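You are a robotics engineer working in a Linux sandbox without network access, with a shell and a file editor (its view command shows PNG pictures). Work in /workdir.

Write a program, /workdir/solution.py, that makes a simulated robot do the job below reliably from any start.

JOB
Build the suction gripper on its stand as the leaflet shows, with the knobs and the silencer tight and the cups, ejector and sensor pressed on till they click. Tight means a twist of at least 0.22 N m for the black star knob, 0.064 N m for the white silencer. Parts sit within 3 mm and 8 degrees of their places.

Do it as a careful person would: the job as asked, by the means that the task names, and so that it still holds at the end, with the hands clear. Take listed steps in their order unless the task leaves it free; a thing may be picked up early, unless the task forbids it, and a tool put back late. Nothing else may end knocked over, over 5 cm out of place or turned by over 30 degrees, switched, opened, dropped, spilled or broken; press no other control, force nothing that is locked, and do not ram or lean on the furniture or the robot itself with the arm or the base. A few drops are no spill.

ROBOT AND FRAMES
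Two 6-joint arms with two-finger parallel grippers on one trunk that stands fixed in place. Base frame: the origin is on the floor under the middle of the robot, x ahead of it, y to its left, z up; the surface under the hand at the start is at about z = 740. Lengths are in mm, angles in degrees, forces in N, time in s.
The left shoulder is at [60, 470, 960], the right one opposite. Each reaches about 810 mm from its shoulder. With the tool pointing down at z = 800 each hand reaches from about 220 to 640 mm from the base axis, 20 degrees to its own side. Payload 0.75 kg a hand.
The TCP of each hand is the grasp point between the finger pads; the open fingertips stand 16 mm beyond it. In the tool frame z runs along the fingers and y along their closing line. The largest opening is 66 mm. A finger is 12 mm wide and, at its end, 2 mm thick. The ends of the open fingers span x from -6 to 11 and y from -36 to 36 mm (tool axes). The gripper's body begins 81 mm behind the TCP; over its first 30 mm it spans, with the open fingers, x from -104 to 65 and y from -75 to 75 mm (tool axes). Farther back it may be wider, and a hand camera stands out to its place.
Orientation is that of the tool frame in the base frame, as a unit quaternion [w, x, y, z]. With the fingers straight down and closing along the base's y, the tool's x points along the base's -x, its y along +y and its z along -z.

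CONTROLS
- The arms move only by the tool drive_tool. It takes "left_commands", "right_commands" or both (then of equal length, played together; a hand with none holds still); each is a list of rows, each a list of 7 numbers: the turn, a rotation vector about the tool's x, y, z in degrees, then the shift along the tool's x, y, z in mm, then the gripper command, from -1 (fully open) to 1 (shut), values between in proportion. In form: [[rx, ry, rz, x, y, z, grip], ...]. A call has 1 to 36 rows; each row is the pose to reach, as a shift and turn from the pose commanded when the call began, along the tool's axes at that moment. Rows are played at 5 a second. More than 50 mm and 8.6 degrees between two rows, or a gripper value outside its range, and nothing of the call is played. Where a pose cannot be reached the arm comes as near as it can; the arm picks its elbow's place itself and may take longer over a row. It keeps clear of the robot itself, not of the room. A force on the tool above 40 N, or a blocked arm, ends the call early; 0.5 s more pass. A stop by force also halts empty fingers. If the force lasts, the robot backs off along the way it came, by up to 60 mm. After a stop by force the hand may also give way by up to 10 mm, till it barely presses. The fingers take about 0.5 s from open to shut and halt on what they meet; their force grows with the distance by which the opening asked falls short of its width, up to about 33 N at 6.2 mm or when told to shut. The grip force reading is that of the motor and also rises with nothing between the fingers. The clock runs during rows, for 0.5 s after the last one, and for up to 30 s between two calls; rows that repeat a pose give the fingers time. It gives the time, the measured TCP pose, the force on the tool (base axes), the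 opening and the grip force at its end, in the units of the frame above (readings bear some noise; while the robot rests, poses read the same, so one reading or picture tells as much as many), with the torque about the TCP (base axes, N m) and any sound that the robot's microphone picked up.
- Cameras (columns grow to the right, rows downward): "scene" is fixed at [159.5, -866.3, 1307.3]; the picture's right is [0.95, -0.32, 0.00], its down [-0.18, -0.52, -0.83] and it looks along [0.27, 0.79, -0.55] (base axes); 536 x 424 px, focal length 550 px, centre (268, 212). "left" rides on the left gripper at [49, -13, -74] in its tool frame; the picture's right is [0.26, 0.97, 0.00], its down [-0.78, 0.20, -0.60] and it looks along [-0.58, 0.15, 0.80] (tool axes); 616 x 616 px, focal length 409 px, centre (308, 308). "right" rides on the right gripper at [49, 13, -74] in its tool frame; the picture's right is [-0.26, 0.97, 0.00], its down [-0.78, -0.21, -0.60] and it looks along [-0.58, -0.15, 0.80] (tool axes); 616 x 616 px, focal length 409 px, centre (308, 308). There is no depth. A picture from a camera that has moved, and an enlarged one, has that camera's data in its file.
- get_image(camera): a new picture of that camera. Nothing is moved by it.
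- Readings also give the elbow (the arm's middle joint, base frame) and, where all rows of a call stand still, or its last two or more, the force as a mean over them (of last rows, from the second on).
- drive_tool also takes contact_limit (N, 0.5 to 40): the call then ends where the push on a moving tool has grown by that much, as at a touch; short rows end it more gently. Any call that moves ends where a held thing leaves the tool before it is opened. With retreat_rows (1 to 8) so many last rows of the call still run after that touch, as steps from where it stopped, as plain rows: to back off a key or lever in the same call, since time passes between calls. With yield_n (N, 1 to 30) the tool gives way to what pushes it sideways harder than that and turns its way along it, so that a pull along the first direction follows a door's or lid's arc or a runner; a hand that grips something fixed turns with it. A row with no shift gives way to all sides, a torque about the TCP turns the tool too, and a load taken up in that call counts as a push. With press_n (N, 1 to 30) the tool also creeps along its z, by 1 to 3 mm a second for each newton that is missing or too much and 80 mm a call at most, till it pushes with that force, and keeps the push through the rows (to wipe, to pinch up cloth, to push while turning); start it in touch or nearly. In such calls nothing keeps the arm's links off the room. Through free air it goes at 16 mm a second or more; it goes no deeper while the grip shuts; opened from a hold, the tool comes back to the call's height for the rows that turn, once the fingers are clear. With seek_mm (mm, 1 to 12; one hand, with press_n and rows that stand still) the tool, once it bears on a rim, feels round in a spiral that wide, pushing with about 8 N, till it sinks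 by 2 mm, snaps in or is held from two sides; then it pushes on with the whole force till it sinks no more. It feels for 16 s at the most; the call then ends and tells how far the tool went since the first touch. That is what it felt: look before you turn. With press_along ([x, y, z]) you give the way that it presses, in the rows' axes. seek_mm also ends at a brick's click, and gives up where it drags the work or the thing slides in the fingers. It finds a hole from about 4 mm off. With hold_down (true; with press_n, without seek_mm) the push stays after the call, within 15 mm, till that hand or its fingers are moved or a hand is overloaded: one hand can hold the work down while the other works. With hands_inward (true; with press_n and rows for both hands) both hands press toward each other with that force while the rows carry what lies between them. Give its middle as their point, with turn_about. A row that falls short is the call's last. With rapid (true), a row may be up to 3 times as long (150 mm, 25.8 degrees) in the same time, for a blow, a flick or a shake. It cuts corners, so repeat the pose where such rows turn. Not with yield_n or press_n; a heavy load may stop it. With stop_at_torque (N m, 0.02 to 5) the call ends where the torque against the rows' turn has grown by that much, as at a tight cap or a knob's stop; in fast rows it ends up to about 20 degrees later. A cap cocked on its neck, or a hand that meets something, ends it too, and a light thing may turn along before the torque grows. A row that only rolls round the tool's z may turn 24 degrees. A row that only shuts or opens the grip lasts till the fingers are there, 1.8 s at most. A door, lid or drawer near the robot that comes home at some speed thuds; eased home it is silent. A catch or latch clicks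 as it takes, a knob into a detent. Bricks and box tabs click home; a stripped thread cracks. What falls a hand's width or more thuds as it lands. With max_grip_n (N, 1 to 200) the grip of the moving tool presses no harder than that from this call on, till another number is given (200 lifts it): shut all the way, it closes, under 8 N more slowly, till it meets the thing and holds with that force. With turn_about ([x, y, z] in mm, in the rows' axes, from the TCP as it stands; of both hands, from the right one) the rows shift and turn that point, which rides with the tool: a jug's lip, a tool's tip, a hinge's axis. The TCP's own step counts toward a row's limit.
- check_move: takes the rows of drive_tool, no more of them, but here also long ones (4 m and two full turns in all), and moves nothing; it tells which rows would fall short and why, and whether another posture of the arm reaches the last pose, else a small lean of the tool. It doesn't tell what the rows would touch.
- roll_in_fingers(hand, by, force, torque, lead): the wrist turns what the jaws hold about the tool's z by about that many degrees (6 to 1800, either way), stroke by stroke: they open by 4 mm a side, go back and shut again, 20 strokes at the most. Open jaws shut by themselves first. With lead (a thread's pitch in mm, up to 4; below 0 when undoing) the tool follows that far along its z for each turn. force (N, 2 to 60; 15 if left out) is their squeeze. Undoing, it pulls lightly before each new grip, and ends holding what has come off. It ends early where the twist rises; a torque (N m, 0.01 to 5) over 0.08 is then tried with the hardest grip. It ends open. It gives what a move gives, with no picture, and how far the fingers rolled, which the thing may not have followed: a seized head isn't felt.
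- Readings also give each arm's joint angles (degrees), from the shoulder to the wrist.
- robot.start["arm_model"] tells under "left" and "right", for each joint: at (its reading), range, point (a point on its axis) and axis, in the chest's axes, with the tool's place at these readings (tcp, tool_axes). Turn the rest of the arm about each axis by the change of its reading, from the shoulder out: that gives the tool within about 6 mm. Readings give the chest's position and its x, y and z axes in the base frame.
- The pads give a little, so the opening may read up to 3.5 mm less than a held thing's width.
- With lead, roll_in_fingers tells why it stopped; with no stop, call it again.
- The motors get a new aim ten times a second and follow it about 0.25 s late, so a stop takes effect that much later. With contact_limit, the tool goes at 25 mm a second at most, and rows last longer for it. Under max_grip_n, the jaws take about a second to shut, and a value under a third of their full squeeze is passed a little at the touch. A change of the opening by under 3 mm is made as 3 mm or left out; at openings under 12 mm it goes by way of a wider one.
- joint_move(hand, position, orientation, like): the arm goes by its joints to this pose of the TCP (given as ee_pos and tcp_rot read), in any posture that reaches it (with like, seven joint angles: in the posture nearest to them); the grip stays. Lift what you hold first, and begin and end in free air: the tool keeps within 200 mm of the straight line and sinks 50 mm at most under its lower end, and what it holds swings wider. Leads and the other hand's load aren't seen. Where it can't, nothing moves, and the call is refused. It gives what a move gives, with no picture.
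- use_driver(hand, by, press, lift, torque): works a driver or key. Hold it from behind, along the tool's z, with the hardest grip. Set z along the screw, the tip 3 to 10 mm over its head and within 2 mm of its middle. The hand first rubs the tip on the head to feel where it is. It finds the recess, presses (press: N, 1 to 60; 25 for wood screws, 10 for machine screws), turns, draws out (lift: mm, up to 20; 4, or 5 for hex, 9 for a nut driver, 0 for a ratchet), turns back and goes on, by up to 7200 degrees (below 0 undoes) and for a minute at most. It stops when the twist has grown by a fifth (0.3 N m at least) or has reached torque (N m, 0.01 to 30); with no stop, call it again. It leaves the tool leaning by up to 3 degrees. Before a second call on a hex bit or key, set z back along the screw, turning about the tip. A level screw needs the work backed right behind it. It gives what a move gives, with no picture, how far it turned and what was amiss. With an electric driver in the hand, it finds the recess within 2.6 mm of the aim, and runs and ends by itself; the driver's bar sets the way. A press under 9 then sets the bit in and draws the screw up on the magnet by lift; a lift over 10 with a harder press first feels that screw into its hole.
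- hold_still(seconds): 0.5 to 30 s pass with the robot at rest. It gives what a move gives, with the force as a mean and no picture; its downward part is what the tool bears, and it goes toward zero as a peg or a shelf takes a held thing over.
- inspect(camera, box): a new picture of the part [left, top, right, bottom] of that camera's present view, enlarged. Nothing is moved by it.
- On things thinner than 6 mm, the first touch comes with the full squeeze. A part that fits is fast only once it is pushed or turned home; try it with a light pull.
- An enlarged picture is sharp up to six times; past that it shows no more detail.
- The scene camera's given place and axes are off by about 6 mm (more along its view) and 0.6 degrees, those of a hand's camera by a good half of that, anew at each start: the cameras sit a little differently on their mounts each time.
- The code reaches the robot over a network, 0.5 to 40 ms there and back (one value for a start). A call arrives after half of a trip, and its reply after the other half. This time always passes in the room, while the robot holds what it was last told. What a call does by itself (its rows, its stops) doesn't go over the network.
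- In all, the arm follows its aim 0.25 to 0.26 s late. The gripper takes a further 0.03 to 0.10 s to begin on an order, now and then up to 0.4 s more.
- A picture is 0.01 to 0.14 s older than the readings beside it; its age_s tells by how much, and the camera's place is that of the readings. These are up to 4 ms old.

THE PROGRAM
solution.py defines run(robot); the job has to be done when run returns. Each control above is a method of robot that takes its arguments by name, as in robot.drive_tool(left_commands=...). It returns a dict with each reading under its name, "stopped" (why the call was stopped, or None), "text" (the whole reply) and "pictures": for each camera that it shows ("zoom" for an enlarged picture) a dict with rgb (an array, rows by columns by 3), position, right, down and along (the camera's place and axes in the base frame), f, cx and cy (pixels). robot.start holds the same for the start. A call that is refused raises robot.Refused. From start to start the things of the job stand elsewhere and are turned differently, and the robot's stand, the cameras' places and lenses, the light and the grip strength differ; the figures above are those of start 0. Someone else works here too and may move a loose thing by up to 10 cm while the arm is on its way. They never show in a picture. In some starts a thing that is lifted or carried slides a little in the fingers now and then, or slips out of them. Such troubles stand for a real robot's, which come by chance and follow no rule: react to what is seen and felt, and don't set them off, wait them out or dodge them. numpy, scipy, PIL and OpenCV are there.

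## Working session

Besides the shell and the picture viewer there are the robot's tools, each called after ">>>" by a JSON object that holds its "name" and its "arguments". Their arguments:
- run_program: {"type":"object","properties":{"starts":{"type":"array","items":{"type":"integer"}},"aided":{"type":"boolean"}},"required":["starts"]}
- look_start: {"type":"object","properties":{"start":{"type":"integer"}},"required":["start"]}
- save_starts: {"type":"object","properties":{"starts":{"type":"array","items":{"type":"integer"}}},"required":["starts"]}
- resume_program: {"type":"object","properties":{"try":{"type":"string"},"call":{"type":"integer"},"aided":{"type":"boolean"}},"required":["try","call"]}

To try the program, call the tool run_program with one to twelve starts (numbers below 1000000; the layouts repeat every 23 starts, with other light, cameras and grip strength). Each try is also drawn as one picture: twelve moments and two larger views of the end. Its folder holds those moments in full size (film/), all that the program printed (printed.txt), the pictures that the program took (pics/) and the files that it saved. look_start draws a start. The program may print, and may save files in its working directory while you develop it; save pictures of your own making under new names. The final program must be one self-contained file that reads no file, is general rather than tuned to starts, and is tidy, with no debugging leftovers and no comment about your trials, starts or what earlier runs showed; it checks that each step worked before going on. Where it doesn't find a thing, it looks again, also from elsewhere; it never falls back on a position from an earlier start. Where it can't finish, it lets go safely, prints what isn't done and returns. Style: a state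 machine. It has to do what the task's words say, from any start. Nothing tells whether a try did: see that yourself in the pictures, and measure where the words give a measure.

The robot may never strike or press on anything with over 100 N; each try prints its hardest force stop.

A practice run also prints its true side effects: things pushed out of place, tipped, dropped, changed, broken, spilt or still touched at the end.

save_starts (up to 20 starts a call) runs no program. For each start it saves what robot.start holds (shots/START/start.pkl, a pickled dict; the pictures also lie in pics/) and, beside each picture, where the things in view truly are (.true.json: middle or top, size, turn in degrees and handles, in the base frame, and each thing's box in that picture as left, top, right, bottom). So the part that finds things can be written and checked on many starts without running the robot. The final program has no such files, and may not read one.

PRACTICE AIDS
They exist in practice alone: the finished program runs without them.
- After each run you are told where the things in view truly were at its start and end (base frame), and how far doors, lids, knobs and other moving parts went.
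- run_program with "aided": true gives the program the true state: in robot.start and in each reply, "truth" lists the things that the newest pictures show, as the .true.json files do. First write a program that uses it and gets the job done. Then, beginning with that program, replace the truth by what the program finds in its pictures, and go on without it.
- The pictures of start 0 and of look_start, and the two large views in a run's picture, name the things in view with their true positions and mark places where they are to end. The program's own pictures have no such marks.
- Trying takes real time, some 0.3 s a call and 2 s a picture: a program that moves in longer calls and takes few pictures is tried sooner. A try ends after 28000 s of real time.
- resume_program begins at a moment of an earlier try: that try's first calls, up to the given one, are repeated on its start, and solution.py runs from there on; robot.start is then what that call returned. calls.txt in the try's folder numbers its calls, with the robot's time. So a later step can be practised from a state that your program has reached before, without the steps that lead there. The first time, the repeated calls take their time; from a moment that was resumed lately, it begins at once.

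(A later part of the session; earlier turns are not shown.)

```bash
cd /workdir; ls; ls dev; wc -l dev/p[0-9]_*.py; cat dev/p9_job.py
```

```text
bs.sh
bt.sh
dev
lg.sh
lst.py
m.png
m2.png
mont.py
pics
runs
seg.sh
shots
sm.py
solution.py
st.sh
start0
tr.py
P5.pkl
P6.pkl
ana0.py
ana1.py
ana10.py
ana2.py
ana3.py
ana4.py
ana5.py
ana6.py
ana7.py
ana8.py
ana9.py
base0.py
cal.pkl
dv.py
e1.py
e2.py
e3.py
e4.py
e5.py
e6.py
e7.py
e8.py
e9.py
ed.py
h.py
ld.py
mk.sh
mock.py
o0.pkl
o0.txt
o1.pkl
o1.txt
obs10.pkl
old_kin.py
p1_geom.py
p2_vision.py
p3_kin.py
p4_arm.py
p5_world.py
p6_find.py
p7_travel.py
p8_plan.py
p9_job.py
rp.py
runs
shots
standfits.pkl
t1.py
t10.py
t11.py
t12.py
t13.py
t14.py
t15.py
t16.py
t17.py
t18.py
t19.py
t2.py
t20.py
t21.py
t22.py
t23.py
t24.py
t25.py
t26.py
t27.py
t28.py
t29.py
t3.py
t30.py
t31.py
t32.py
t33.py
t34.py
t35.py
t36.py
t37.py
t38.py
t39.py
t4.py
t40.py
t41.py
t42.py
t43.py
t44.py
t45.py
t46.py
t47.py
t48.py
t49.py
t5.py
t50.py
t51.py
t52.py
t53.py
t54.py
t55.py
t56.py
t57.py
t58.py
t59.py
t6.py
t60.py
t61.py
t62.py
t63.py
t64.py
t65.py
t66.py
t67.py
t68.py
t69.py
t7.py
t70.py
t71.py
t72.py
t8.py
t9.py
vn.py
x1.py
x2.py
x3.py
x4.py
x5.py
x6.py
x7.py
x8.py
x9.py
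   261 dev/p1_geom.py
   231 dev/p2_vision.py
    66 dev/p3_kin.py
   259 dev/p4_arm.py
   202 dev/p5_world.py
   176 dev/p6_find.py
    52 dev/p7_travel.py
   250 dev/p8_plan.py
   594 dev/p9_job.py
  2091 total


# ---------------------------------------------------------------- the job

# Turns to run down, the grip in N while doing so, and the rise of torque in N m that shows tightness.
# A firm grip on the silencer can lever the ejector out of its catch, so it is kept for the last twist.
THREADS = {"knob": (6.1, 25, 0.26), "silencer": (3.4, 4, 0.085)}
SQUEEZE = 25  # a grip that tightens a thread and slips before it is harmed
BITE = 18  # fingers that slip on a tight part walk off it, so they turn no farther at a time near the thread's end
FEED = 7.0  # the push that makes the hand follow a thread, in N
PUSHES = (7, 13, 19, 26, 31)
# How high over a seat the fingertips press, and their opening. Under the silencer, the ejector is first seated, then latched.
TOPS = {"sensor": [(44, 0)], "ejector": [(26, 12)], "silencer": [(34, 0), (3, 40)], "cup": [(29, 0)]}
ASTRAY = 4.0  # a part that is this far to the side of its seat has skidded off it
ASIDES = 8  # the most parts that are put aside
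PATIENCE = 9  # setbacks in a row, after which the work is given up


class Setback(Exception):
    """A step has not had the outcome that it should have."""


def require(condition, trouble):
    if not condition:
        raise Setback(trouble)


def next_aim(misses):
    """The sideways offset that is likeliest to find a hole, given the tracks along which a part has skidded on its rim."""
    grid = np.array(list(itertools.product(np.linspace(-3.6, 3.6, 25), repeat=2)))
    belief = (1 + norm(grid, axis=1) ** 2 / 4) ** -2.5
    for miss in misses:
        belief *= 1 - 0.9 * np.exp(-norm(grid[:, None] - miss, axis=-1) ** 2).max(1)
    return grid[(np.exp(-norm(grid[:, None] - grid, axis=-1) ** 2) @ belief).argmax()]


class Job:
    def __init__(self, robot):
        self.robot, self.microphone = robot, Microphone()
        self.arms = [Arm(robot, side, self.microphone) for side in ("left", "right")]
        self.world = World(shift(*np.mean([arm.chain.shoulder for arm in self.arms], axis=0)))
        self.active = None  # the arm that is out of its parking place
        self.seat = self.part = self.move = None
        self.origin = self.goal = self.target = None  # the part's pose at its pick and at its goal, and the tool's pose there
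        self.offset = None  # of the load from its goal, as last seen
        self.misses = []  # series of offsets at which the part has met the rim of its seat
        self.to_go = None  # degrees that a thread has left to turn; None when nothing is left to tighten
        self.failed_state, self.failures, self.searches = None, 0, 0
        self.clearing, self.asides = False, 0  # whether the part is only being put aside, and how many have been

    def step(self, state):
        """Runs one state and gives the next one."""
        try:
            return getattr(self, state)()
        except (Setback, self.robot.Refused) as trouble:
            print(f"{self.seat.name if self.seat else 'stand'}, {state}: {trouble}")
            self.failed_state = state
            return "recover"

    # ---- moving

    def park(self, arm):
        place = arm.chain.shoulder + (230, 0, 120)
        arm.follow(route(arm, arm.solve(facing(arm, place)), self.world.obstacles()))
        self.active = None

    def go(self, arm, tool):
        """Takes an arm to a tool pose through free air, once the other arm is out of the way."""
        goal = arm.solve(tool)
        if np.isnan(goal[0]):
            return False
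        if self.active not in (None, arm):
            self.park(self.active)
        self.active = arm
        tries = 1 if arm.stretch(tool) < STIFF else 3
        return any(arm.follow(route(arm, goal, self.world.obstacles())) for _ in range(tries))

    def view_from(self, arm, tools):
        """A picture from the first of the tool poses that is within reach and clear of everything."""
        obstacles, points = self.world.obstacles(), carried_points(arm)
        for tool in tools:
            if arm.stretch(tool) < STIFF and np.isfinite(arm.solve(tool)[0]) and room(obstacles, apply(tool, points), 25.0) >= 25:
                self.go(arm, tool)
                return arm.picture()
        return None

    # ---- getting to know the table

    def locate_stand(self):
        world = self.world
        views = [HandView(arm, self.robot.start["pictures"][arm.side]) for arm in self.arms]
        for arm in sorted(self.arms, key=lambda arm: -abs(arm.tool[1, 3])):
            self.park(arm)
        places = [(arm, np.array([x, y * np.sign(arm.chain.shoulder[1]), TABLE]))
                  for x, y in ((420, 100), (420, 300), (330, 0), (520, 200)) for arm in self.arms]
        while views or places:
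            if not views:
                arm, place = places.pop(0)
                views.append(self.view_from(arm, [viewpoint(arm, place, 430, lean) for lean in (0, 10, 20)]))
            view = views.pop(0)
            fit = view and find_stand(view)
            if fit:
                place = view.camera @ fit.place
                world.stand = pose((*place[:2, 3], TABLE), turn(heading(place[:3, 0]) * EZ))
                for arm in self.arms:
                    arm.bound = world.stand[1, 3] + TABLE_END + 40
                return "calibrate"
        return "finish"

    def calibrate(self):
        world = self.world
        for arm in self.arms:
            for distance, lean, roll, sway in ((340, 0, 0, 0), (240, 0, 70, 0), (260, 0, 0, 22), (240, 20, 0, 0),
                                               (260, 0, 0, -22), (240, 0, -70, 0), (280, -22, 0, 0)):
                beam = apply(world.stand, BEAM * EZ)
                view = self.view_from(arm, [viewpoint(arm, beam, distance + 4 * more, lean + more, roll, sway)
                                            for more in range(0, 50, 6)])
                fit = view and find_stand(view)
                if fit:
                    world.sights.append((view, fit))
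                    world.calibrate()
            own = [view for view, _ in world.sights if view.arm is arm]
            if len(own) < 3:
                return "finish"
            arm.seen_mount = find_mount(own)
            world.calibrate()
            world.balance(own)
        views, world.sights = [view for view, _ in world.sights], []
        world.find_leaflet(views[::2])
        for view in views:
            world.observe(view)
        return "survey"

    def survey(self, done=lambda: False):
        """Looks at the table from above until every cell that can be shown has been seen; each search looks from elsewhere."""
        world, other = self.world, self.searches
        for arm in sorted(self.arms, key=lambda arm: arm is not self.active):
            side = np.sign(arm.chain.shoulder[1])
            tools = [facing(arm, arm.chain.shoulder + (*turn(-side * angle * EZ)[:2, 0] * radius, 110 - 25 * other), lean, roll)
                     for angle in range(-5 * other, 61, 12) for radius in (230, 330, 430, 520)
                     for lean in (-22, 0) for roll in (0, 60, -60)]
            tools = np.array([tool for tool in tools if np.isfinite(arm.solve(tool)[0]) and tool[0, 3] < 560])
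            view = HandView(arm, self.robot.start["pictures"][arm.side])
            free = np.uint8(~view.hidden(view.bodies(), 22))
            shows = []
            for camera in tools @ arm.mount:
                pixels, sight = view.project(apply(inv(camera), CELLS)), camera[:3, 3] - CELLS
                near = norm(sight, axis=-1) < np.minimum(620, 1.6 * sight[..., 2])
                shows.append(near & view.inside(pixels, 22) & (view.sample(free, pixels) > 0))
            shows = np.array(shows) & (side * CELLS[..., 1] > -20) & world.wanted()
            tries = np.zeros(world.seen.shape, int)
            while not done():
                gains = (shows & ~world.seen & (tries < 3)).sum((1, 2))
                if gains.max() < 12:
                    break
                best = gains.argmax()
                tries += shows[best]
                shows[best] = False
                view = self.view_from(arm, [tools[best]])
                if view:
                    world.observe(view)
        return "choose"

    # ---- taking a part

    def planner(self, part, without=(), seats=()):
        return Planner(self.world, self.arms, part, self.world.obstacles([part, *without], seats), 0.4 * self.failures)

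    def plan(self):
        """The next move of the chosen part."""
        planner = self.planner(self.part)
        return planner.aside() if self.clearing else planner.to_seat(self.seat)

    def in_the_way(self):
        """A loose part that has to be put aside now, so that it or a neighbour can be taken when its turn comes."""
        world, seats, gone = self.world, [], []
        for step_seats in STEPS:
            seats += [seat for seat in step_seats if seat.name not in world.fitted]
            parts = [part for part in world.loose if any(seat.kind == part.kind for seat in step_seats)]
            for part in parts:
                if self.planner(part, gone, seats).can_pick():
                    continue
                near = sorted(world.loose, key=lambda other: norm(other.middle - part.middle))
                count = next((count for count in range(1, 6) if self.planner(part, near[:count]).can_pick()), 0)
                if count and self.planner(near[count - 1]).aside():
                    return near[count - 1]
            gone += parts
        return None

    def choose(self):
        """Takes the first step of the leaflet that is not done, and pairs its seats with the loose parts."""
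        world = self.world
        seats = next(filter(None, ([seat for seat in seats if seat.name not in world.fitted] for seats in STEPS)), None)
        if seats is None:
            return "finish"
        self.seat, self.part = seats[0], self.in_the_way() if self.asides < ASIDES else None
        self.clearing = self.part is not None
        if self.clearing:
            self.asides += 1
            return "approach"
        seats = [seat for seat in seats if seat.kind == self.seat.kind]
        parts = [part for part in world.loose if part.kind == self.seat.kind]
        if not parts:
            return "search"
        moves = [[planner.to_seat(seat, direct=True) for seat in seats] for planner in map(self.planner, parts)]
        costs = np.array([[min(move.cost, 8) if move else 8 for move in row] for row in moves])
        part, seat = min(zip(*linear_sum_assignment(costs)), key=lambda pair: costs[pair])
        self.seat, self.part = seats[seat], parts[part]
        return "approach"

    def sight_part(self, view, reach):
        """Refines the place of the chosen part by a close picture."""
        part = self.part
        turns = [spin(z=yaw) for yaw in ((0, 20, -20) if part.kind == "knob" and reach > 5 else (0,))]
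        fit = track(view, SHAPES[part.kind], inv(view.camera) @ part.place, [0.4, 0.4, 10, 6, 6, 1.5],
                    view.bodies(self.world.furniture()), level_frame(part), reach, turns)
        note("part", view, fit)
        if fit.support < 0.45:
            return False
        say("moved", step_vector(inv(part.place @ level_frame(part)) @ view.camera @ fit.place @ level_frame(part)))
        place = view.camera @ fit.place
        part.place = place if part.kind in (*PERIODS, "knob") else nearest_twin(part.kind, place, part.place)
        if part not in self.world.loose:
            self.world.loose.append(part)
        return True

    def approach(self):
        """Takes a close look at the part on the way to it."""
        part = self.part
        move = self.plan()
        require(move, "no grasp is within reach")
        arm, pick = move.arm, part.place @ move.pick
        arm.opening = OPEN
        ways = (170, 140, 200) if part.kind == "arm" else (100, 70, 130)
        view = self.view_from(arm, [pick @ shift(z=-way) for way in ways]
                              + [viewpoint(arm, part.middle, 240, lean) for lean in range(0, 50, 8)])
        require(view, "there is no place to look from")
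        self.world.observe(view)
        if not self.sight_part(view, 10.0):
            self.world.loose = [each for each in self.world.loose if each is not part]
            raise Setback("the part is not where it was")
        self.move = self.plan()
        require(self.move, "no grasp is within reach")
        return "grasp"

    def grasp(self):
        part, move, arm = self.part, self.move, self.move.arm
        arm.opening, up = move.openings[0], upward(part.place)
        require(self.go(arm, shift(*move.grasp.rise * up) @ part.place @ move.pick), "the way to the part is blocked")
        require(self.sight_part(arm.picture(), 5.0), "the part is not where it was")
        pick = part.place @ move.pick
        require(arm.settle(shift(*(move.grasp.rise - 6) * up) @ pick, -unit(up)), "the hand does not settle over the part")
        require(arm.descend(pick, nudges=2, up=up) < 3.5, "the fingers do not get down to the part")
        arm.set_opening(0, max_grip_n=200)
        say("closed", arm.width, step_vector(inv(pick) @ arm.tool))
        require(move.grasp.least < arm.width < move.grasp.width + 3 + move.grasp.skew / 6, "the fingers have missed the part")
        self.world.loose.remove(part)
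        self.origin = pick @ inv(move.put)
        arm.load = Part(part.kind, inv(move.put))
        self.misses, self.to_go = [], None
        require(arm.advance(RISE * up), "the part does not lift")
        return "align"

    # ---- putting it in its place

    def measure_load(self, view):
        load, arm = view.arm.load, view.arm
        others, pads = view.bodies(self.world.furniture()), inv(load.place) @ shift(*self.move.grasp.pad)
< truncated lines 429-468 >
...    held = view.tool @ arm.load.place
        self.goal = nearest_twin(arm.load.kind, self.measure_seat(view) if move.seated else move.goal, held)
        self.target = self.goal @ inv(arm.load.place)
        self.offset = (held - self.goal)[:3, 3]
        say("OFFSET", self.offset, turn_vector(held @ inv(self.goal)))
        return self.offset

    def align(self):
        move, arm = self.move, self.move.arm
        entry = self.seat.entry if move.seated else 0.0
        require(self.go(arm, shift(z=entry + HOVER) @ move.goal @ move.put), "the way is blocked")
        self.measure()
        if not move.seated:
            return "set_down"
        aim = next_aim(self.misses)
        for attempt in range(4):
            require(arm.settle(shift(*aim, entry + 6) @ self.target, -EZ, 0.8), "the hand does not settle over the seat")
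            if norm(self.measure()[:2] - aim) < 0.9 + 0.25 * attempt:
                break
        return "insert"

    def set_down(self):
        arm = self.move.arm
        require(arm.settle(shift(z=HOVER - 4) @ self.target, -EZ, 3.0), "the hand does not settle over the table")
        arm.descend(shift(z=-1.5) @ self.target, 3.0, 1)
        say("down miss", (arm.tool - self.target)[:3, 3])
        return "release"

    def insert(self):
        """Lowers the part; where it comes down on a rim, it is lifted to be aimed a little to the side."""
        seat, arm = self.seat, self.move.arm
        aimed = self.offset
        self.microphone.unsnapped |= seat.kind in PRESSED
        arm.descend(shift(z=seat.entry - 6) @ self.target, 3.0, 0)
        touched = self.measure()
        if touched[2] > seat.entry - 2.5 and norm(touched[:2]) < ASTRAY:
            arm.advance(-4 * EZ, 2.0)
            self.measure()
        if self.offset[2] > seat.entry - 2.5 or norm(self.offset[:2]) >= ASTRAY:
            self.misses.append(np.linspace(aimed + np.clip((touched - aimed) / 2, -1, 1), self.offset, 3)[:, :2])
            require(len(self.misses) % 6, "the part does not go on")
            arm.advance(EZ * HOVER)
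            return "align"
        if seat.kind in SCREWED:
            self.to_go = int(360 * THREADS[seat.kind][0])
            return "screw"
        short = arm.descend(self.target, nudges=1)
        say("insert miss", (arm.tool - self.target)[:3, 3])
        require(norm((arm.tool - self.target)[:2, 3]) < ASTRAY + 2.5, "the part has skidded off its seat")
        if seat.kind in PRESSED:
            return "press"
        require(short < 9, "the part does not go down")
        return "release"

    def press(self):
        self.move.arm.push_home(PUSHES[:3])
        return "thumb" if self.microphone.unsnapped else "release"

    def thumb(self):
        """Presses with the fingertips on the top of a part that would rather slide in the fingers."""
        arm = self.move.arm
        if arm.load:
            arm.set_opening(self.move.openings[1])
            arm.load = None
        for top, opening in TOPS[self.seat.kind]:
            touch = shift(*apply(self.goal, top * EZ) - apply(self.target, TIP)) @ self.target
            if self.microphone.unsnapped:
                arm.advance(EZ * max(touch[2, 3] + 18 - arm.tool[2, 3], 8))
                arm.set_opening(opening)
                require(arm.settle(shift(z=14) @ touch, -EZ), "the hand does not settle over the part")
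                arm.descend(shift(z=2) @ touch, 3.0)
                arm.push_home(PUSHES)
        require(not self.microphone.unsnapped, "the part does not click")
        arm.advance(EZ * 12)
        return "release"

    def straddle(self):
        """Brings the fingertips over the ejector on both sides of the silencer, after the ejector has come unsnapped."""
        top, opening = TOPS["silencer"][-1]
        holds = [tool_down(top * EZ, yaw) @ spin(y=lean) @ shift(*-TIP) for lean in (0, 6, -6, 12, -12, 20, -20, 28, -28) for yaw in (90, -90)]
        seat = self.world.seat_pose(self.seat)
        reachable = [(arm, hold) for hold in holds for arm in self.arms if arm.stretch(shift(z=50) @ seat @ hold) < STIFF
                     and np.isfinite(arm.solve(np.array([seat @ hold, shift(z=50) @ seat @ hold]))).all()]
        require(reachable, "the ejector is out of reach")
        arm, hold = reachable[0]
        self.move.arm, self.move.openings, arm.opening = arm, (opening, opening), opening
        require(self.go(arm, shift(z=50) @ seat @ hold), "the way is blocked")
        self.goal = self.measure_seat(arm.picture())
        self.target = self.goal @ hold
        require(arm.settle(shift(z=42) @ self.target, -EZ, 2.0), "the hand does not settle over the part")
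        return "thumb"

    def strokes(self, hold):
        """Joint paths, a degree apart, of the clockwise turns round the seat's axis that begin with a tool pose in the seat."""
        path = self.move.arm.solve(np.array([self.goal @ spin(z=-angle) @ hold for angle in range(720)]))
        return np.split(path, np.flatnonzero(~(abs(np.diff(path, axis=0)).max(1) < 8)) + 1)

    def regrip(self, path, stride, grip):
        """Lets go, centres the hand on a stroke's path and takes hold again at its beginning."""
        arm, start = self.move.arm, self.move.arm.forward(path[0])
        arm.set_opening(self.move.grasp.width + 14)
        back = path[max(1, abs(path - arm.joints).sum(1).argmin())::-1]
        arm.sense = np.zeros(6)
        require(arm.play(arm.between(arm.command, back[0] + arm.lag(back[0]), 6.0)) and arm.trace(back, stride), "the hand is blocked")
        say("regrip miss", (arm.tool - start)[:3, 3])
        for _ in range(6):
            if norm((arm.tool - start)[:3, 3] * (1, 1, 0.6)) > 1.6:
                arm.nudge(path[0])
                say("settled miss", (arm.tool - start)[:3, 3])
        require(norm((arm.tool - start)[:3, 3]) < 4.5, "the hand does not settle round the part")
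        arm.relax(FEED / 2)
        arm.set_opening(0, max_grip_n=grip)
        say("gripped", (inv(arm.tool) @ self.goal)[:3, 3])
        require(arm.width > self.move.grasp.least, "the fingers have missed the part")

    def screw(self):
        """Runs the part down in long strokes, and near the thread's end in short bites, until two in a row meet the twist."""
        move, arm = self.move, self.move.arm
        _, running, rise = THREADS[self.seat.kind]
        stride = int(np.clip(100 / max(abs(move.grasp.lean), 1), 5, 20))
        full = max(self.strokes(shift(z=1) @ move.put), key=len)
        middle = inv(self.goal) @ arm.forward(full[len(full) // 2])
        last = self.strokes(middle @ shift(x=move.grasp.pad[0] - 2.5))[0][:BITE + 1]  # with the part in the middle of the pads
        path, readings, tight = [], [], 0
        if arm.load:
            arm.set_opening(0, max_grip_n=running)
            level = (inv(self.goal) @ arm.tool @ arm.load.place)[2, 3]
            path = self.strokes(shift(z=level - 2) @ inv(arm.load.place))[0]
        while tight < 2:
            require(self.to_go > -700, "the thread does not come to an end")
            near_end = tight or self.to_go < 2 * BITE
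            grip = 200 if self.to_go <= -120 else SQUEEZE if near_end else running
            if near_end or len(path) <= BITE:
                path = last if near_end and len(last) > BITE else full
                self.regrip(path, stride, grip)
            count = BITE if near_end else min(max(self.to_go - 126, BITE), len(path) - 1)
            if count <= BITE:
                arm.trace(path[:count + 1], 6, FEED)
                readings.append(arm.twist)
                tight = tight + 1 if grip >= SQUEEZE and arm.twist > min(np.median(readings), 0.15) + rise else 0
            elif not arm.trace(path[:count + 1], stride, FEED, stop_at_torque=0.3):
                count = max(BITE, int(abs(path - arm.joints).sum(1).argmin()))
                path = []
            path, self.to_go = path[count:], self.to_go - count
            say("bite", self.to_go, arm.twist, (inv(arm.tool) @ self.goal)[:3, 3], (arm.command - arm.joints)[5])
            require(arm.width > move.grasp.least, "the fingers have slipped off the part")
            self.failures = 0
            if tight < 2 and (self.microphone.unsnapped or arm.load and move.grasp.turn_cost > RETAKE):
                return "release"
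        self.to_go = None
        return "release"

    def retake(self):
        """Takes hold again of a part that is on its thread but not tight."""
        move = self.planner(self.part).to_turn()
        require(move, "no grasp is within reach")
        self.move, arm = move, move.arm
        arm.opening = move.grasp.width + 14
        require(self.go(arm, shift(z=RISE + 5) @ move.goal @ move.put), "the way is blocked")
        self.goal = nearest_twin(self.part.kind, self.measure_seat(arm.picture()), move.goal)
        self.target = self.goal @ move.put
        require(arm.settle(shift(z=RISE - 4) @ self.target, -EZ), "the hand does not settle over the part")
        require(arm.descend(shift(z=1) @ self.target) < 3.5, "the fingers do not get down to the part")
        return "screw"

    def release(self):
        move, arm, part = self.move, self.move.arm, self.part
        arm.relax()
        arm.set_opening(move.openings[1])
        part.place = nearest_twin(part.kind, self.world.seat_pose(self.seat) if move.seated else move.goal, self.goal)
        arm.load = None
        arm.advance(EZ * max(self.target[2, 3] + move.grasp.rise - arm.tool[2, 3], 5))
        if not move.seated:
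            return "check_spot"
        return "thumb" if self.microphone.unsnapped and part.kind in PRESSED else "verify"

    def check_spot(self):
        self.part.doubt = 1000
        require(self.sight_part(self.move.arm.picture(), 8.0), "the part is not where it was put")
        if not self.clearing:
            return "approach"
        self.failures = 0
        return "choose"

    def verify(self):
        """Makes sure that the part sits on its seat, from other sides too if the first picture leaves a doubt."""
        part, world, arm = self.part, self.world, self.move.arm
        turns = [spin(z=yaw) for yaw in ((0, 20, -20) if part.kind == "knob" else (0,))]
        for roll in (None, 0, 70, -70):
            view = arm.picture() if roll is None else self.view_from(
                arm, [viewpoint(arm, part.middle, 200, lean, roll) for lean in range(10, 60, 6)])
            if view is None:
                continue
            seat = nearest_twin(part.kind, self.measure_seat(view), part.place)
            fit = track(view, CLOSE[part.kind], inv(view.camera) @ seat, [1, 1, 15 if part.kind == "knob" else 2, 1, 1, 2],
                        view.bodies(world.furniture()), reach=3.0, variants=turns)
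            note("seated", view, fit)
            offset = inv(seat) @ view.camera @ (on_its_hole(view, fit.place) if part.kind == "arm" else fit.place)
            say("VERIFY", step_vector(offset))
            shown = shows_spring(view, inv(view.camera) @ seat) if part.kind == "spring" else fit.support > 0.55 and fit.count > 15
            if shown and part.kind == "silencer" and self.microphone.unsnapped:
                return "straddle"
            if shown and self.to_go is not None:
                return "retake"
            between_ribs = part.kind != "arm" or offset[2, 3] < 2.2 and norm(turn_vector(offset)) < 3.5
            if shown and norm(offset[:3, 3]) < 3.5 and between_ribs:
                part.place = part.place @ offset
                world.fitted[self.seat.name] = part
                self.failures = self.searches = 0
                return "choose"
        raise Setback("the part is not on its seat")

    # ---- when something has gone wrong

    def recover(self):
        """Gets the hand clear after a setback and decides where to take the work up again."""
        arm, move, failed = self.active, self.move, self.failed_state
        self.failures += 1
        if self.failures > PATIENCE + 3 or self.seat is None:
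            return "finish"
        if failed == "thumb" and self.failures < 4:
            return "thumb"
        if failed in ("screw", "retake", "straddle") and self.failures < PATIENCE:
            return "release"
        at_seat = failed in ("insert", "press", "screw")
        if arm and arm.load and (failed == "screw" or arm.width < move.grasp.least):
            if at_seat:
                return "release"
            self.part.place, arm.load = arm.tool @ arm.load.place, None
        if arm:
            if not arm.load:
                arm.set_opening(max(arm.opening, arm.width + 12))
            arm.advance(EZ * (self.seat.entry + 10 if at_seat else 30))
        if arm and arm.load:
            if self.failures % 3 == 0 or self.failures >= PATIENCE:
                move.goal, move.seated, move.openings = self.origin, False, move.openings[:1] * 2
            return "align"
        if self.failures >= PATIENCE:
            return "finish"
        if self.part is None:
            return "choose"
        self.part.doubt = np.inf
        return "look_round"

    def look_round(self):
        """Looks from above at the table round the place where the part was last known to be."""
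        place = np.r_[self.part.middle[:2], TABLE]
        arm = min(self.arms, key=lambda arm: norm(arm.chain.shoulder - place) - 100 * (arm is self.active))
        arm.opening = OPEN
        for roll in (50, -50):
            view = self.view_from(arm, [viewpoint(arm, place, 300 + 3 * lean, lean, roll) for lean in range(0, 60, 6)])
            if view:
                self.world.observe(view)
        return "choose"

    def search(self):
        self.searches += 1
        if self.searches > 3:
            print(f"No part was found for the {self.seat.name}.")
            return "finish"
        self.world.seen[:] = False
        return self.survey(lambda: any(part.kind == self.seat.kind for part in self.world.loose))

    def finish(self):
        """Lets down what is still held, and takes the hands clear."""
        for arm in sorted(self.arms, key=lambda arm: arm is not self.active):
            try:
                if arm.load:
                    arm.advance(EZ * (TABLE - apply(arm.tool, carried_points(arm))[:, 2].min()), contact_limit=10)
                    arm.set_opening(arm.width + 12)
                    arm.load = None
                    arm.advance(EZ * RISE)
                self.park(arm)
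            except self.robot.Refused as trouble:
                print(f"The {arm.side} hand cannot be taken clear: {trouble}")
        return "report"

    def report(self):
        undone = [seat.name for seats in STEPS for seat in seats if seat.name not in self.world.fitted]
        print("Not done: " + ", ".join(undone) + "." if undone else "The suction gripper is built.")
        return "done"


def run(robot):
    job, state = Job(robot), "locate_stand"
    while state != "done":
        state = job.step(state)
```

```bash
cd /workdir; sed -n 285,332p dev/p9_job.py; cat dev/p4_arm.py
```

```text
        fitted = [part.body for part in world.fitted.values()]
        fit = track(view, STAND, inv(view.camera) @ world.stand, [0.3, 0.3, 0.3, 2, 2, 1.5], view.bodies(held + fitted),
                    inv(world.stand) @ world.seat_pose(seat), 6.0)
        note("stand", view, fit)
        require(fit.support > 0.4 or fit.expected < 120, "the stand is not where it was")
        drift = view.camera @ fit.place @ inv(world.stand) if fit.support > 0.4 and fit.count > 25 else np.eye(4)
        say("drift", step_vector(inv(world.seat_pose(seat)) @ drift @ world.seat_pose(seat)))
        base = world.fitted.get(seat.base)
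        solids, place = (CLOSE[base.kind], base.place) if base else (ON_BEAM, world.stand)
        others = [(STAND if base else CRADLE, drift @ world.stand)]
        others += [(SHAPES[part.kind], drift @ part.place) for part in world.fitted.values() if part is not base]
        fit = Fit(view, solids, inv(view.camera) @ drift @ place, [0.3, 0.3, 0.8, 1.5, 1.5, 0.4], view.bodies(held + others),
                  (9, 5, 3, 2), shift(*seat.place[:3, 3]))
        note("base", view, fit)
        say("base", step_vector(inv(drift @ place @ seat.place) @ view.camera @ fit.place @ seat.place))
        return (view.camera @ fit.place if fit.count > 12 else drift @ place) @ seat.place

    def measure(self):
        """Looks at the load and at its goal; gives the load's offset from the goal, in the base frame."""
        move, arm = self.move, self.move.arm
        require(arm.width > move.grasp.least, "the part has left the fingers")
        view = arm.picture()
        self.measure_load(view)
        held = view.tool @ arm.load.place
        self.goal = nearest_twin(arm.load.kind, self.measure_seat(view) if move.seated else move.goal, held)
        self.target = self.goal @ inv(arm.load.place)
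        self.offset = (held - self.goal)[:3, 3]
        say("OFFSET", self.offset, turn_vector(held @ inv(self.goal)))
        return self.offset

    def align(self):
        move, arm = self.move, self.move.arm
        entry = self.seat.entry if move.seated else 0.0
        require(self.go(arm, shift(z=entry + HOVER) @ move.goal @ move.put), "the way is blocked")
        self.measure()
        if not move.seated:
            return "set_down"
        aim = next_aim(self.misses)
        for attempt in range(4):
            require(arm.settle(shift(*aim, entry + 6) @ self.target, -EZ, 0.8), "the hand does not settle over the seat")
            if norm(self.measure()[:2] - aim) < 0.9 + 0.25 * attempt:
                break
        return "insert"

    def set_down(self):
        arm = self.move.arm
        require(arm.settle(shift(z=HOVER - 4) @ self.target, -EZ, 3.0), "the hand does not settle over the table")
        arm.descend(shift(z=-1.5) @ self.target, 3.0, 1)


# ---------------------------------------------------------------- moving an arm

OPEN = 66.0  # widest opening of the fingers
REACH = 596.0  # farthest that the wrist is sent from the shoulder
STIFF = 584.0  # beyond this, the joints' friction can read as a force that stops a move
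MARGINS = np.array([3, 0.6, 3, 3, 3, 3])  # kept from the ends of each joint's range
SLACK = np.array([0.3, 0.5, 0.55, 0.2, 0.25, 0.25])  # how far friction lets each joint trail its command
STIFFNESS = np.array([43, 265, 227, 10, 37, 10])  # of each joint, in N m per radian
HAND_BALLS = np.array([(0, 36, 0, 40), (0, -36, 0, 40), (0, 40, -50, 48), (0, -40, -50, 48), (0, 52, -92, 52), (0, -52, -92, 52),
                       (43, 0, -92, 57), (-92, 0, -132, 58), (0, 0, -140, 62), (0, 0, -200, 62)])  # middles and radii


class Microphone:
    """Follows by ear whether a push fit has yet to click, or has popped out again."""

    def __init__(self):
        self.unsnapped = False

    def listen(self, reply):
        for sound in re.findall("pop|click|snap", str(reply.get("heard"))):
            self.unsnapped = sound == "pop"


class Arm:
    """One arm with its fingers and its camera. Poses are true ones; joint angles are those that the motors read."""

    def __init__(self, robot, side, microphone):
        self.robot, self.side, self.microphone = robot, side, microphone
        self.chain = Chain(robot.start["arm_model"][side], np.round(robot.start["chest position"]))
        self.offsets = np.zeros(6)  # true joint angles minus read ones
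        self.bound = np.inf  # how far to the left the hand may go
        self.take(robot.start)
        self.given_mount = inv(self.chain.forward(self.joints)) @ View(robot.start["pictures"][side]).read
        self.mount = self.seen_mount = self.given_mount  # the camera in the tool frame
        self.gains = np.ones(3)
        self.command = self.joints
        self.sense = np.zeros(6)  # the way that each joint moved last
        self.opening = OPEN
        self.load = None  # the part in the fingers, placed in the tool frame

    def take(self, reply):
        self.reply = reply
        self.microphone.listen(reply)
        w, x, y, z = reply[self.side + "_tcp_rot"]
        self.position = reply[self.side + "_ee_pos"]
        self.joints = self.chain.inverse(pose(self.position, Rotation.from_quat([x, y, z, w]).as_matrix()))
        read = np.array(reply[self.side + "_joint angles"])[JOINTS]
        if not abs(self.joints - read).max() < 1:
            self.joints = read
        self.width = reply[self.side + "_grip_width"]
        return reply

    def forward(self, joints):
        return self.chain.forward(joints + self.offsets)

    @property
    def tool(self):
        return self.forward(self.joints)

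    @property
    def load_solids(self):
        return squashed(self.load.kind, self.width, self.load.place[1, :3])

    def stretch(self, tools):
        """Distance from the shoulder to the wrist."""
        return norm(tools[..., :3, 3] + tools[..., :3, :3] @ self.chain.wrist - self.chain.shoulder, axis=-1)

    def in_the_clear(self, joints):
        """Whether the hand keeps clear of the bench that carries the arms, of its own arm's foot and of the wall."""
        tools = self.chain.forward(joints)
        x, y, z = np.moveaxis(tools[..., :3, :3] @ HAND_BALLS[:, :3].T + tools[..., :3, 3:] - self.chain.shoulder[:, None], -2, 0)
        gaps = [np.hypot(np.maximum(out - extent, 0), z - np.clip(z, bottom, top))
                for out, (extent, bottom, top) in ((x, BENCH), (np.hypot(x, y), FOOT))]
        return np.all(np.minimum.reduce([*gaps, self.bound - self.chain.shoulder[1] - y]) > HAND_BALLS[:, 3], axis=-1)

    def solve(self, tools):
        """Joint angles for tool poses; NaN where the arm would come too near to one of its limits."""
        joints = self.chain.inverse(tools) - self.offsets
        free = np.all((joints > self.chain.limits[:, 0] + MARGINS) & (joints < self.chain.limits[:, 1] - MARGINS), axis=-1)
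        free &= (joints[..., 4] > 8) & (joints[..., 2] < 162) & (abs(joints[..., 3]) < 110)
        free &= (abs(joints[..., 5]) < 100) | (joints[..., 4] < 100)
        free &= (self.stretch(tools) < REACH) & self.in_the_clear(joints)
        return np.where(free[..., None], joints, np.nan)

    def lag(self, joints):
        """How far the command has to lead each joint, against friction and the arm's weight."""
        leverage = max(0.0, norm((self.chain.links(joints)[1] - self.chain.shoulder)[:2]) - 300) / 275
        return self.sense * SLACK + leverage * np.array([0, 0.35 * self.sense[1] - 0.75, 0, 0, 0, 0])

    def recover_command(self, share=1.0):
        """Infers the command that the robot holds from where its joints have come to rest."""
        self.command = self.command + share * (self.joints + self.lag(self.joints) - self.command)

    def play(self, commands, **options):
        """Sends joint commands, one for each row, in as few calls as the rows allow."""
        commands = list(commands)
        while commands:
            origin, rows = inv(self.chain.forward(self.command)), []
            while commands and len(rows) < 36 and (not rows or norm(rows[-1][:3]) < 158):
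                last = commands.pop(0)
                rows.append([*map(float, step_vector(origin @ self.chain.forward(last))), 1 - 2 * self.opening / OPEN])
            self.take(self.robot.drive_tool(**{self.side + "_commands": rows}, **options))
            self.command = last
            if self.reply["stopped"]:
                self.command, self.sense = self.joints, np.zeros(6)
                return False
        return True

    def between(self, start, end, speed):
        """Joint commands from start to end that begin and finish gently; speed is in mm a row."""
        tools = self.chain.forward(np.linspace(start, end, 9))
        steps = np.array([step_vector(inv(a) @ b) for a, b in zip(tools, tools[1:])])
        length = 8 * max(norm(steps[:, 3:], axis=1).max() / speed, norm(steps[:, :3], axis=1).max() / 6.5)
        shares = np.linspace(0, 1, int(1.5 * length) + 2)[1:, None]
        return list(start + (end - start) * shares ** 2 * (3 - 2 * shares))

    def follow(self, waypoints):
        """Moves through joint waypoints and comes to rest; the last of several legs goes slowly."""
        commands, last, command = [], self.joints, self.command
        for joints in waypoints:
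            moving, final = abs(joints - last) > 0.3, joints is waypoints[-1]
            self.sense = np.where(moving, np.sign(joints - last), self.sense)
            speed = 22.0 if final and self.forward(joints)[2, 3] < TABLE + 150 else 45.0
            commands += self.between(command, joints + self.lag(joints), speed)
            commands += commands[-1:] * (5 if final else 2)
            last, command = joints, commands[-1]
        arrived = self.play(commands)
        if arrived:
            self.recover_command(moving)
        return arrived

    def settle(self, target, direction, tolerance=0.9):
        """Comes to rest on the target, with every joint arriving the way it will go on along the direction."""
        goal, before = (self.chain.inverse(shift(*-back * direction) @ target) - self.offsets for back in (0, 3))
        motion = 6 * (goal - before)
        sense = np.where(motion < -0.1, -1.0, 1.0)
        wind = sense * np.maximum(abs(motion), 0.7)
        for attempt in range(6):
            self.sense = -sense
            commands = self.between(self.command, goal - wind + self.lag(goal), 30.0)
            self.sense = sense
            commands += commands[-1:] + [goal - wind * share + self.lag(goal) for share in (0.6, 0.3, 0.1, 0, 0, 0)]
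            arrived = self.play(commands)
            miss = self.tool[:3, 3] - target[:3, 3]
            if not arrived and self.stretch(target) < STIFF:
                return False
            self.recover_command(arrived * (0.6 if attempt else 0.9))
            if arrived and norm(np.cross(miss, direction)) < tolerance * (1 + 0.1 * attempt) and abs(miss @ direction) < 3.5:
                return True
        return norm(miss) < 4

    def advance(self, way, speed=6.0, **options):
        """Shifts the tool in a straight line; joints that turn back take up their slack, idle ones are relaxed."""
        shares = np.linspace(0, 1, int(norm(way) / speed) + 2)
        path = self.chain.inverse(np.array([shift(*way * share) @ self.tool for share in shares]))
        path = path[np.isfinite(path[:, 0])]
        motion, command = path[-1] - path[0], self.command - self.lag(self.joints)
        self.sense = np.where(abs(motion) > 0.012 * norm(way), np.sign(motion), np.clip(self.sense, -0.3, 0.3))
        commands = list(command + self.lag(self.joints) + path[1:] - path[0]) or [self.command]
        return self.play(commands + commands[-1:] * 2, **options)

    def descend(self, target, speed=5.0, nudges=1, up=EZ):
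        """Goes down in a straight line to the height of a tool pose; gives how far above it the tool has stayed."""
        for attempt in range(1 + nudges):
            short = self.tool[2, 3] - target[2, 3]
            if short < 0.7 or not self.advance(-up * (min(short, 3.0) if attempt else short), speed):
                break
        return self.tool[2, 3] - target[2, 3]

    def nudge(self, goal):
        """Brings the joints that have stayed short of nearby angles there, without a wind-up."""
        short = np.clip((goal - self.joints) / 0.25, -1, 1)
        self.sense = 0.6 * short
        if self.play(np.linspace(self.command, goal + self.lag(goal), 3)[[1, 2, 2, 2]]):
            self.recover_command(0.7 * (abs(short) == 1))

    def bearing(self, force):
        """How far beyond its place each joint has to be sent, by its softness, for the tool to bear straight down."""
        levers = self.forward(self.joints + np.eye(6))[:, 2, 3] - self.tool[2, 3]
        return -force * levers * np.degrees(1) ** 2 / 1000 / STIFFNESS

    def relax(self, force=0.0):
        """Takes back whatever the command asks beyond carrying the arm's weight and bearing down with a force."""
        self.sense = np.zeros(6)
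        self.play(np.linspace(self.command, self.joints + self.lag(self.joints) + self.bearing(force), 4)[1:])

    def push_home(self, forces):
        """Bears straight down harder and harder until it clicks."""
        start, beyond, last = self.command, self.bearing(1.0), 0
        for force in forces:
            ramp = [*np.linspace(last, force, 6)[1:], force, force, force]
            if not self.microphone.unsnapped or not self.play(start + np.outer(ramp, beyond)):
                break
            last = force
        self.relax()

    def trace(self, path, stride, force=0.0, **options):
        """Follows a path of joint angles, with a row for every so many of its points, and bears down with a force."""
        commands, path = [], path[np.int32(np.linspace(0, len(path) - 1, (len(path) - 2) // stride + 2))]
        beyond = self.bearing(force)
        for last, joints in zip([path[0], *path], path):
            self.sense = np.clip((joints - last) / 0.2, -1, 1)
            commands.append(joints + self.lag(joints) + beyond)
        return self.play(commands[1:] + commands[-1:], rapid=True, **options)

    @property
    def twist(self):
        """The torque on the tool against a clockwise roll, in N m."""
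        return -self.tool[:3, 2] @ self.reply[self.side + "_moment"]

    def set_opening(self, opening, **options):
        self.opening = float(np.clip(opening, 0, OPEN))
        self.play([self.command] * 2, **options)

    def picture(self):
        return HandView(self, self.robot.get_image(camera=self.side)["pictures"][self.side])


class HandView(View):
    """A picture of a hand's camera, with the state of the arm that took it."""

    def __init__(self, arm, picture):
        super().__init__(picture, arm.gains)
        self.arm, self.width = arm, arm.width
        self.joints = arm.chain.inverse(pose(arm.position, (self.read @ inv(arm.given_mount))[:3, :3]))
        if not abs(self.joints - arm.joints).max() < 3:
            self.joints = arm.joints
        self.fingers = finger_tips(self.width + 2) + finger_roots(self.width)

    @property
    def tool(self):
        return self.arm.forward(self.joints)

    @property
    def camera(self):
        return self.tool @ self.arm.mount

    def bodies(self, things=()):
        """The fingers and the given (solids, pose) things of the base frame, in the camera's frame."""
        to_camera = inv(self.camera)
        return [(self.fingers, inv(self.arm.mount))] + [(solids, to_camera @ place) for solids, place in things]

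    def hidden(self, bodies, margin):
        """Mask of the pixels that lie on the bodies or within a margin of them."""
        grid = np.stack(np.meshgrid(*(np.arange(1.5, side, 4) for side in self.size)), axis=-1)
        mask = np.uint8(self.cast(bodies, grid.reshape(-1, 2)) >= 0).reshape(grid.shape[:2])
        mask = cv2.resize(mask, tuple(self.size), interpolation=cv2.INTER_NEAREST)
        return cv2.dilate(mask, cv2.getStructuringElement(cv2.MORPH_ELLIPSE, (2 * margin + 1,) * 2)) > 0

    def pixels(self, points):
        return self.project(apply(inv(self.camera), points))

    def on_level(self, pixels, height):
        """Where the rays through the pixels meet a level plane."""
        camera = self.camera
        rays = self.rays(pixels) @ camera[:3, :3].T
        return camera[:3, 3] + rays * (height - camera[2, 3]) / np.minimum(rays[..., 2:], -1e-3)
```

```bash
cd /workdir; cat bs.sh; ls runs | tail -30; ./bs.sh $(ls -d runs/046* | head -1 | xargs basename) | tail -70
```

```text
#!/bin/bash
f=$(ls -d /workdir/runs/$1* | head -1)/log.txt
grep "^[a-z]\|bite\|gripped\|heard\|PRINT\|stopped" $f | sed 's/  */ /g; s/ drive//; s/, /,/g; s/ p\[.*heard/ heard/' | cut -c1-130
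037_start12
037_start13
037_start15
037_start18
037_start9
038_start1
039_start1
040_start2
040_start3
040_start4
040_start5
040_start6
040_start7
040_start8
040_start9
041_start9
042_start9
043_start9
044_start1
045_start10
045_start14
045_start16
045_start17
045_start19
045_start23
045_start24
045_start27
045_start38
045_start41
046_start19
insert silencer @545
screw silencer @547
 bite 1044 0.15 [ 0.2 -0.8 29.9] -0.32 ('grey ',808.0,-90.0,0)
 gripped [-1.4 -1.3 31.3] ('grey ',808.0,-90.0,0)
 bite 701 0.08 [-0.3 -0.8 30.3] -0.11 ('grey ',808.0,-90.0,0)
 gripped [-2.2 -0.9 30.2] ('grey ',808.0,-90.0,0)
 bite 358 0.12 [-0.1 -0.7 29. ] -0.13 ('grey ',808.0,-90.0,0)
 gripped [-0. -0.9 29.2] ('grey ',808.0,-90.0,0)
 bite 126 0.20 [-1.7 1.3 28.5] -0.36 ('grey ',808.0,-90.0,0)
 bite 108 0.10 [-2.6 1.1 28.6] 0.02 ('grey ',808.0,-90.0,0)
 bite 90 0.09 [-4.1 1.3 28.7] -0.44 ('grey ',808.0,-90.0,0)
 583 1161s l left_co=4 heard: pop
 bite 72 0.11 [-3.7 1.9 29.6] -0.03 ('grey ',810.0,-90.0,3)
release silencer @583
verify silencer @586
straddle silencer @587
thumb silencer @591
 612 1215s l left_co=8 heard: snap
release silencer @614
verify silencer @617
retake silencer @618
screw silencer @623
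 gripped [ 1. -0.4 29.6] ('grey ',808.0,-90.0,0)
 bite 54 0.10 [-1.1 -0.3 29.5] 0.05 ('grey ',808.0,-90.0,0)
 bite 36 0.21 [-0. -0.7 29.2] -0.74 ('grey ',808.0,-90.0,0)
 bite 18 0.25 [-0.3 -0.8 28.9] -0.30 ('grey ',808.0,-90.0,0)
 gripped [ 2.4 0.2 31.6] ('grey ',808.0,-90.0,0)
 bite 0 0.39 [ 2.7 0.6 31.5] -0.54 ('grey ',808.0,-90.0,0)
 gripped [ 1.8 0.2 29.9] ('grey ',808.0,-90.0,0)
 bite -18 0.36 [ 2.7 0.6 29.8] -0.80 ('grey ',808.0,-90.0,0)
release silencer @644
verify silencer @647
 PRINT choose 648 7 cpu 4 MB 134
```

```bash
cd /workdir; cat sm.py; for r in runs/045_*; do echo $r; awk '/^screw silencer/{f=1} /^choose/{f=0} f' $r/log.txt | grep "bite\|heard" | sed 's/  */ /g; s/ drive//; s/ p\[.*heard/ heard/' | awk '{if ($1=="bite") printf "%s:%s ", $2, $3; else printf "[%s] ", $NF}'; echo; done
```

```text
import sys,glob,re,collections
for d in sorted(glob.glob(f'/workdir/runs/{sys.argv[1]}*'),key=lambda d:int(d.split('start')[1])):
    L=open(d+'/log.txt').read().split('\n');st=collections.Counter();seat='';bites=collections.defaultdict(list);ev=[];ins=collections.Counter()
    for l in L:
        if l and l[0]!=' ':
            s=l.split()[0];seat=' '.join(l.split()[1:-1]);st[s]+=1
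            if s=='insert': ins[seat]+=1
            if s in('thumb','straddle','retake','search'): ev.append(f'{s}:{seat}{l.split()[-1]}')
        elif ' bite ' in l: bites[seat].append((int(l.split()[1]),float(l.split()[2])))
        elif 'PRINT' in l: ev.append('!'+l.split('PRINT')[1].strip()[:70])
        else:
            m=re.search(r'\b(pop|thud|crack|clatter|strip)\w*',l)
            if m: ev.append(f'{m.group(0).upper()}:{seat}@{l.split()[0]}')
            if 'out of reach' in l: ev.append(f'reach@{l.split()[0]}')
    print(d.split('/')[-1],'grasps',st['grasp'],'misses',{k:v-1 for k,v in ins.items() if v>1})
    for k,v in bites.items(): print('   ',k,v[-1][0],[t for _,t in v[-6:]])
    print('   ',' | '.join(ev))
runs/045_start10
909:0.09 566:0.13 223:0.14 126:0.18 108:0.14 90:0.14 72:0.14 54:0.06 36:0.15 18:0.21 0:0.27 -18:0.16 -36:0.30 -54:0.27 
runs/045_start14
904:0.09 561:0.13 218:0.12 126:0.08 108:0.15 90:0.13 72:0.10 54:0.12 36:0.12 18:0.11 0:0.23 -18:0.34 
runs/045_start16
912:0.14 569:0.13 [pop] 226:0.12 126:0.11 108:0.10 90:0.09 72:0.11 54:0.18 36:0.13 18:0.15 0:0.20 -18:0.29 -36:0.32 [snap] 
runs/045_start17
1015:0.08 892:0.12 769:0.06 646:0.09 523:0.09 [pop] 400:0.07 277:0.08 154:0.09 126:0.05 108:0.05 90:0.09 72:0.10 54:0.10 36:0.10 18:0.12 0:0.19 -18:0.30 
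runs/045_start19
900:0.08 557:0.09 [pop] 214:0.18 [snap] 126:0.13 108:0.13 90:0.14 72:0.18 54:0.10 [pop] 36:0.19 18:0.22 [snap] 0:0.20 -18:0.33 -36:0.38 
runs/045_start23
899:0.12 556:0.14 213:0.16 126:0.10 108:0.12 90:0.12 72:0.11 54:0.11 36:0.11 18:0.12 0:0.19 -18:0.28 -36:0.28 
runs/045_start24
907:0.08 [pop] 564:0.16 221:0.13 126:0.11 108:0.15 90:0.14 72:0.10 54:0.13 36:0.11 18:0.13 0:0.22 -18:0.21 -36:0.25 -54:0.21 -72:0.21 -90:0.27 -108:0.20 -126:0.20 -144:0.31 -162:0.24 [snap] 
runs/045_start27
907:0.07 564:0.09 221:0.06 126:0.17 108:0.17 90:0.15 72:0.15 54:0.08 36:0.08 18:0.16 0:0.29 -18:0.29 
runs/045_start38
1023:0.09 680:0.09 337:0.17 126:0.07 108:0.04 90:0.12 72:0.10 54:0.12 36:0.08 18:0.09 0:0.17 -18:0.13 -36:0.25 -54:0.20 -72:0.19 -90:0.22 -108:0.18 -126:0.17 -144:0.25 -162:0.22 -180:0.27 -198:0.29 
runs/045_start41
900:0.09 557:0.09 214:0.09 126:0.10 108:0.13 90:0.10 72:0.09 54:0.08 36:0.12 18:0.15 0:0.23 -18:0.31 
```

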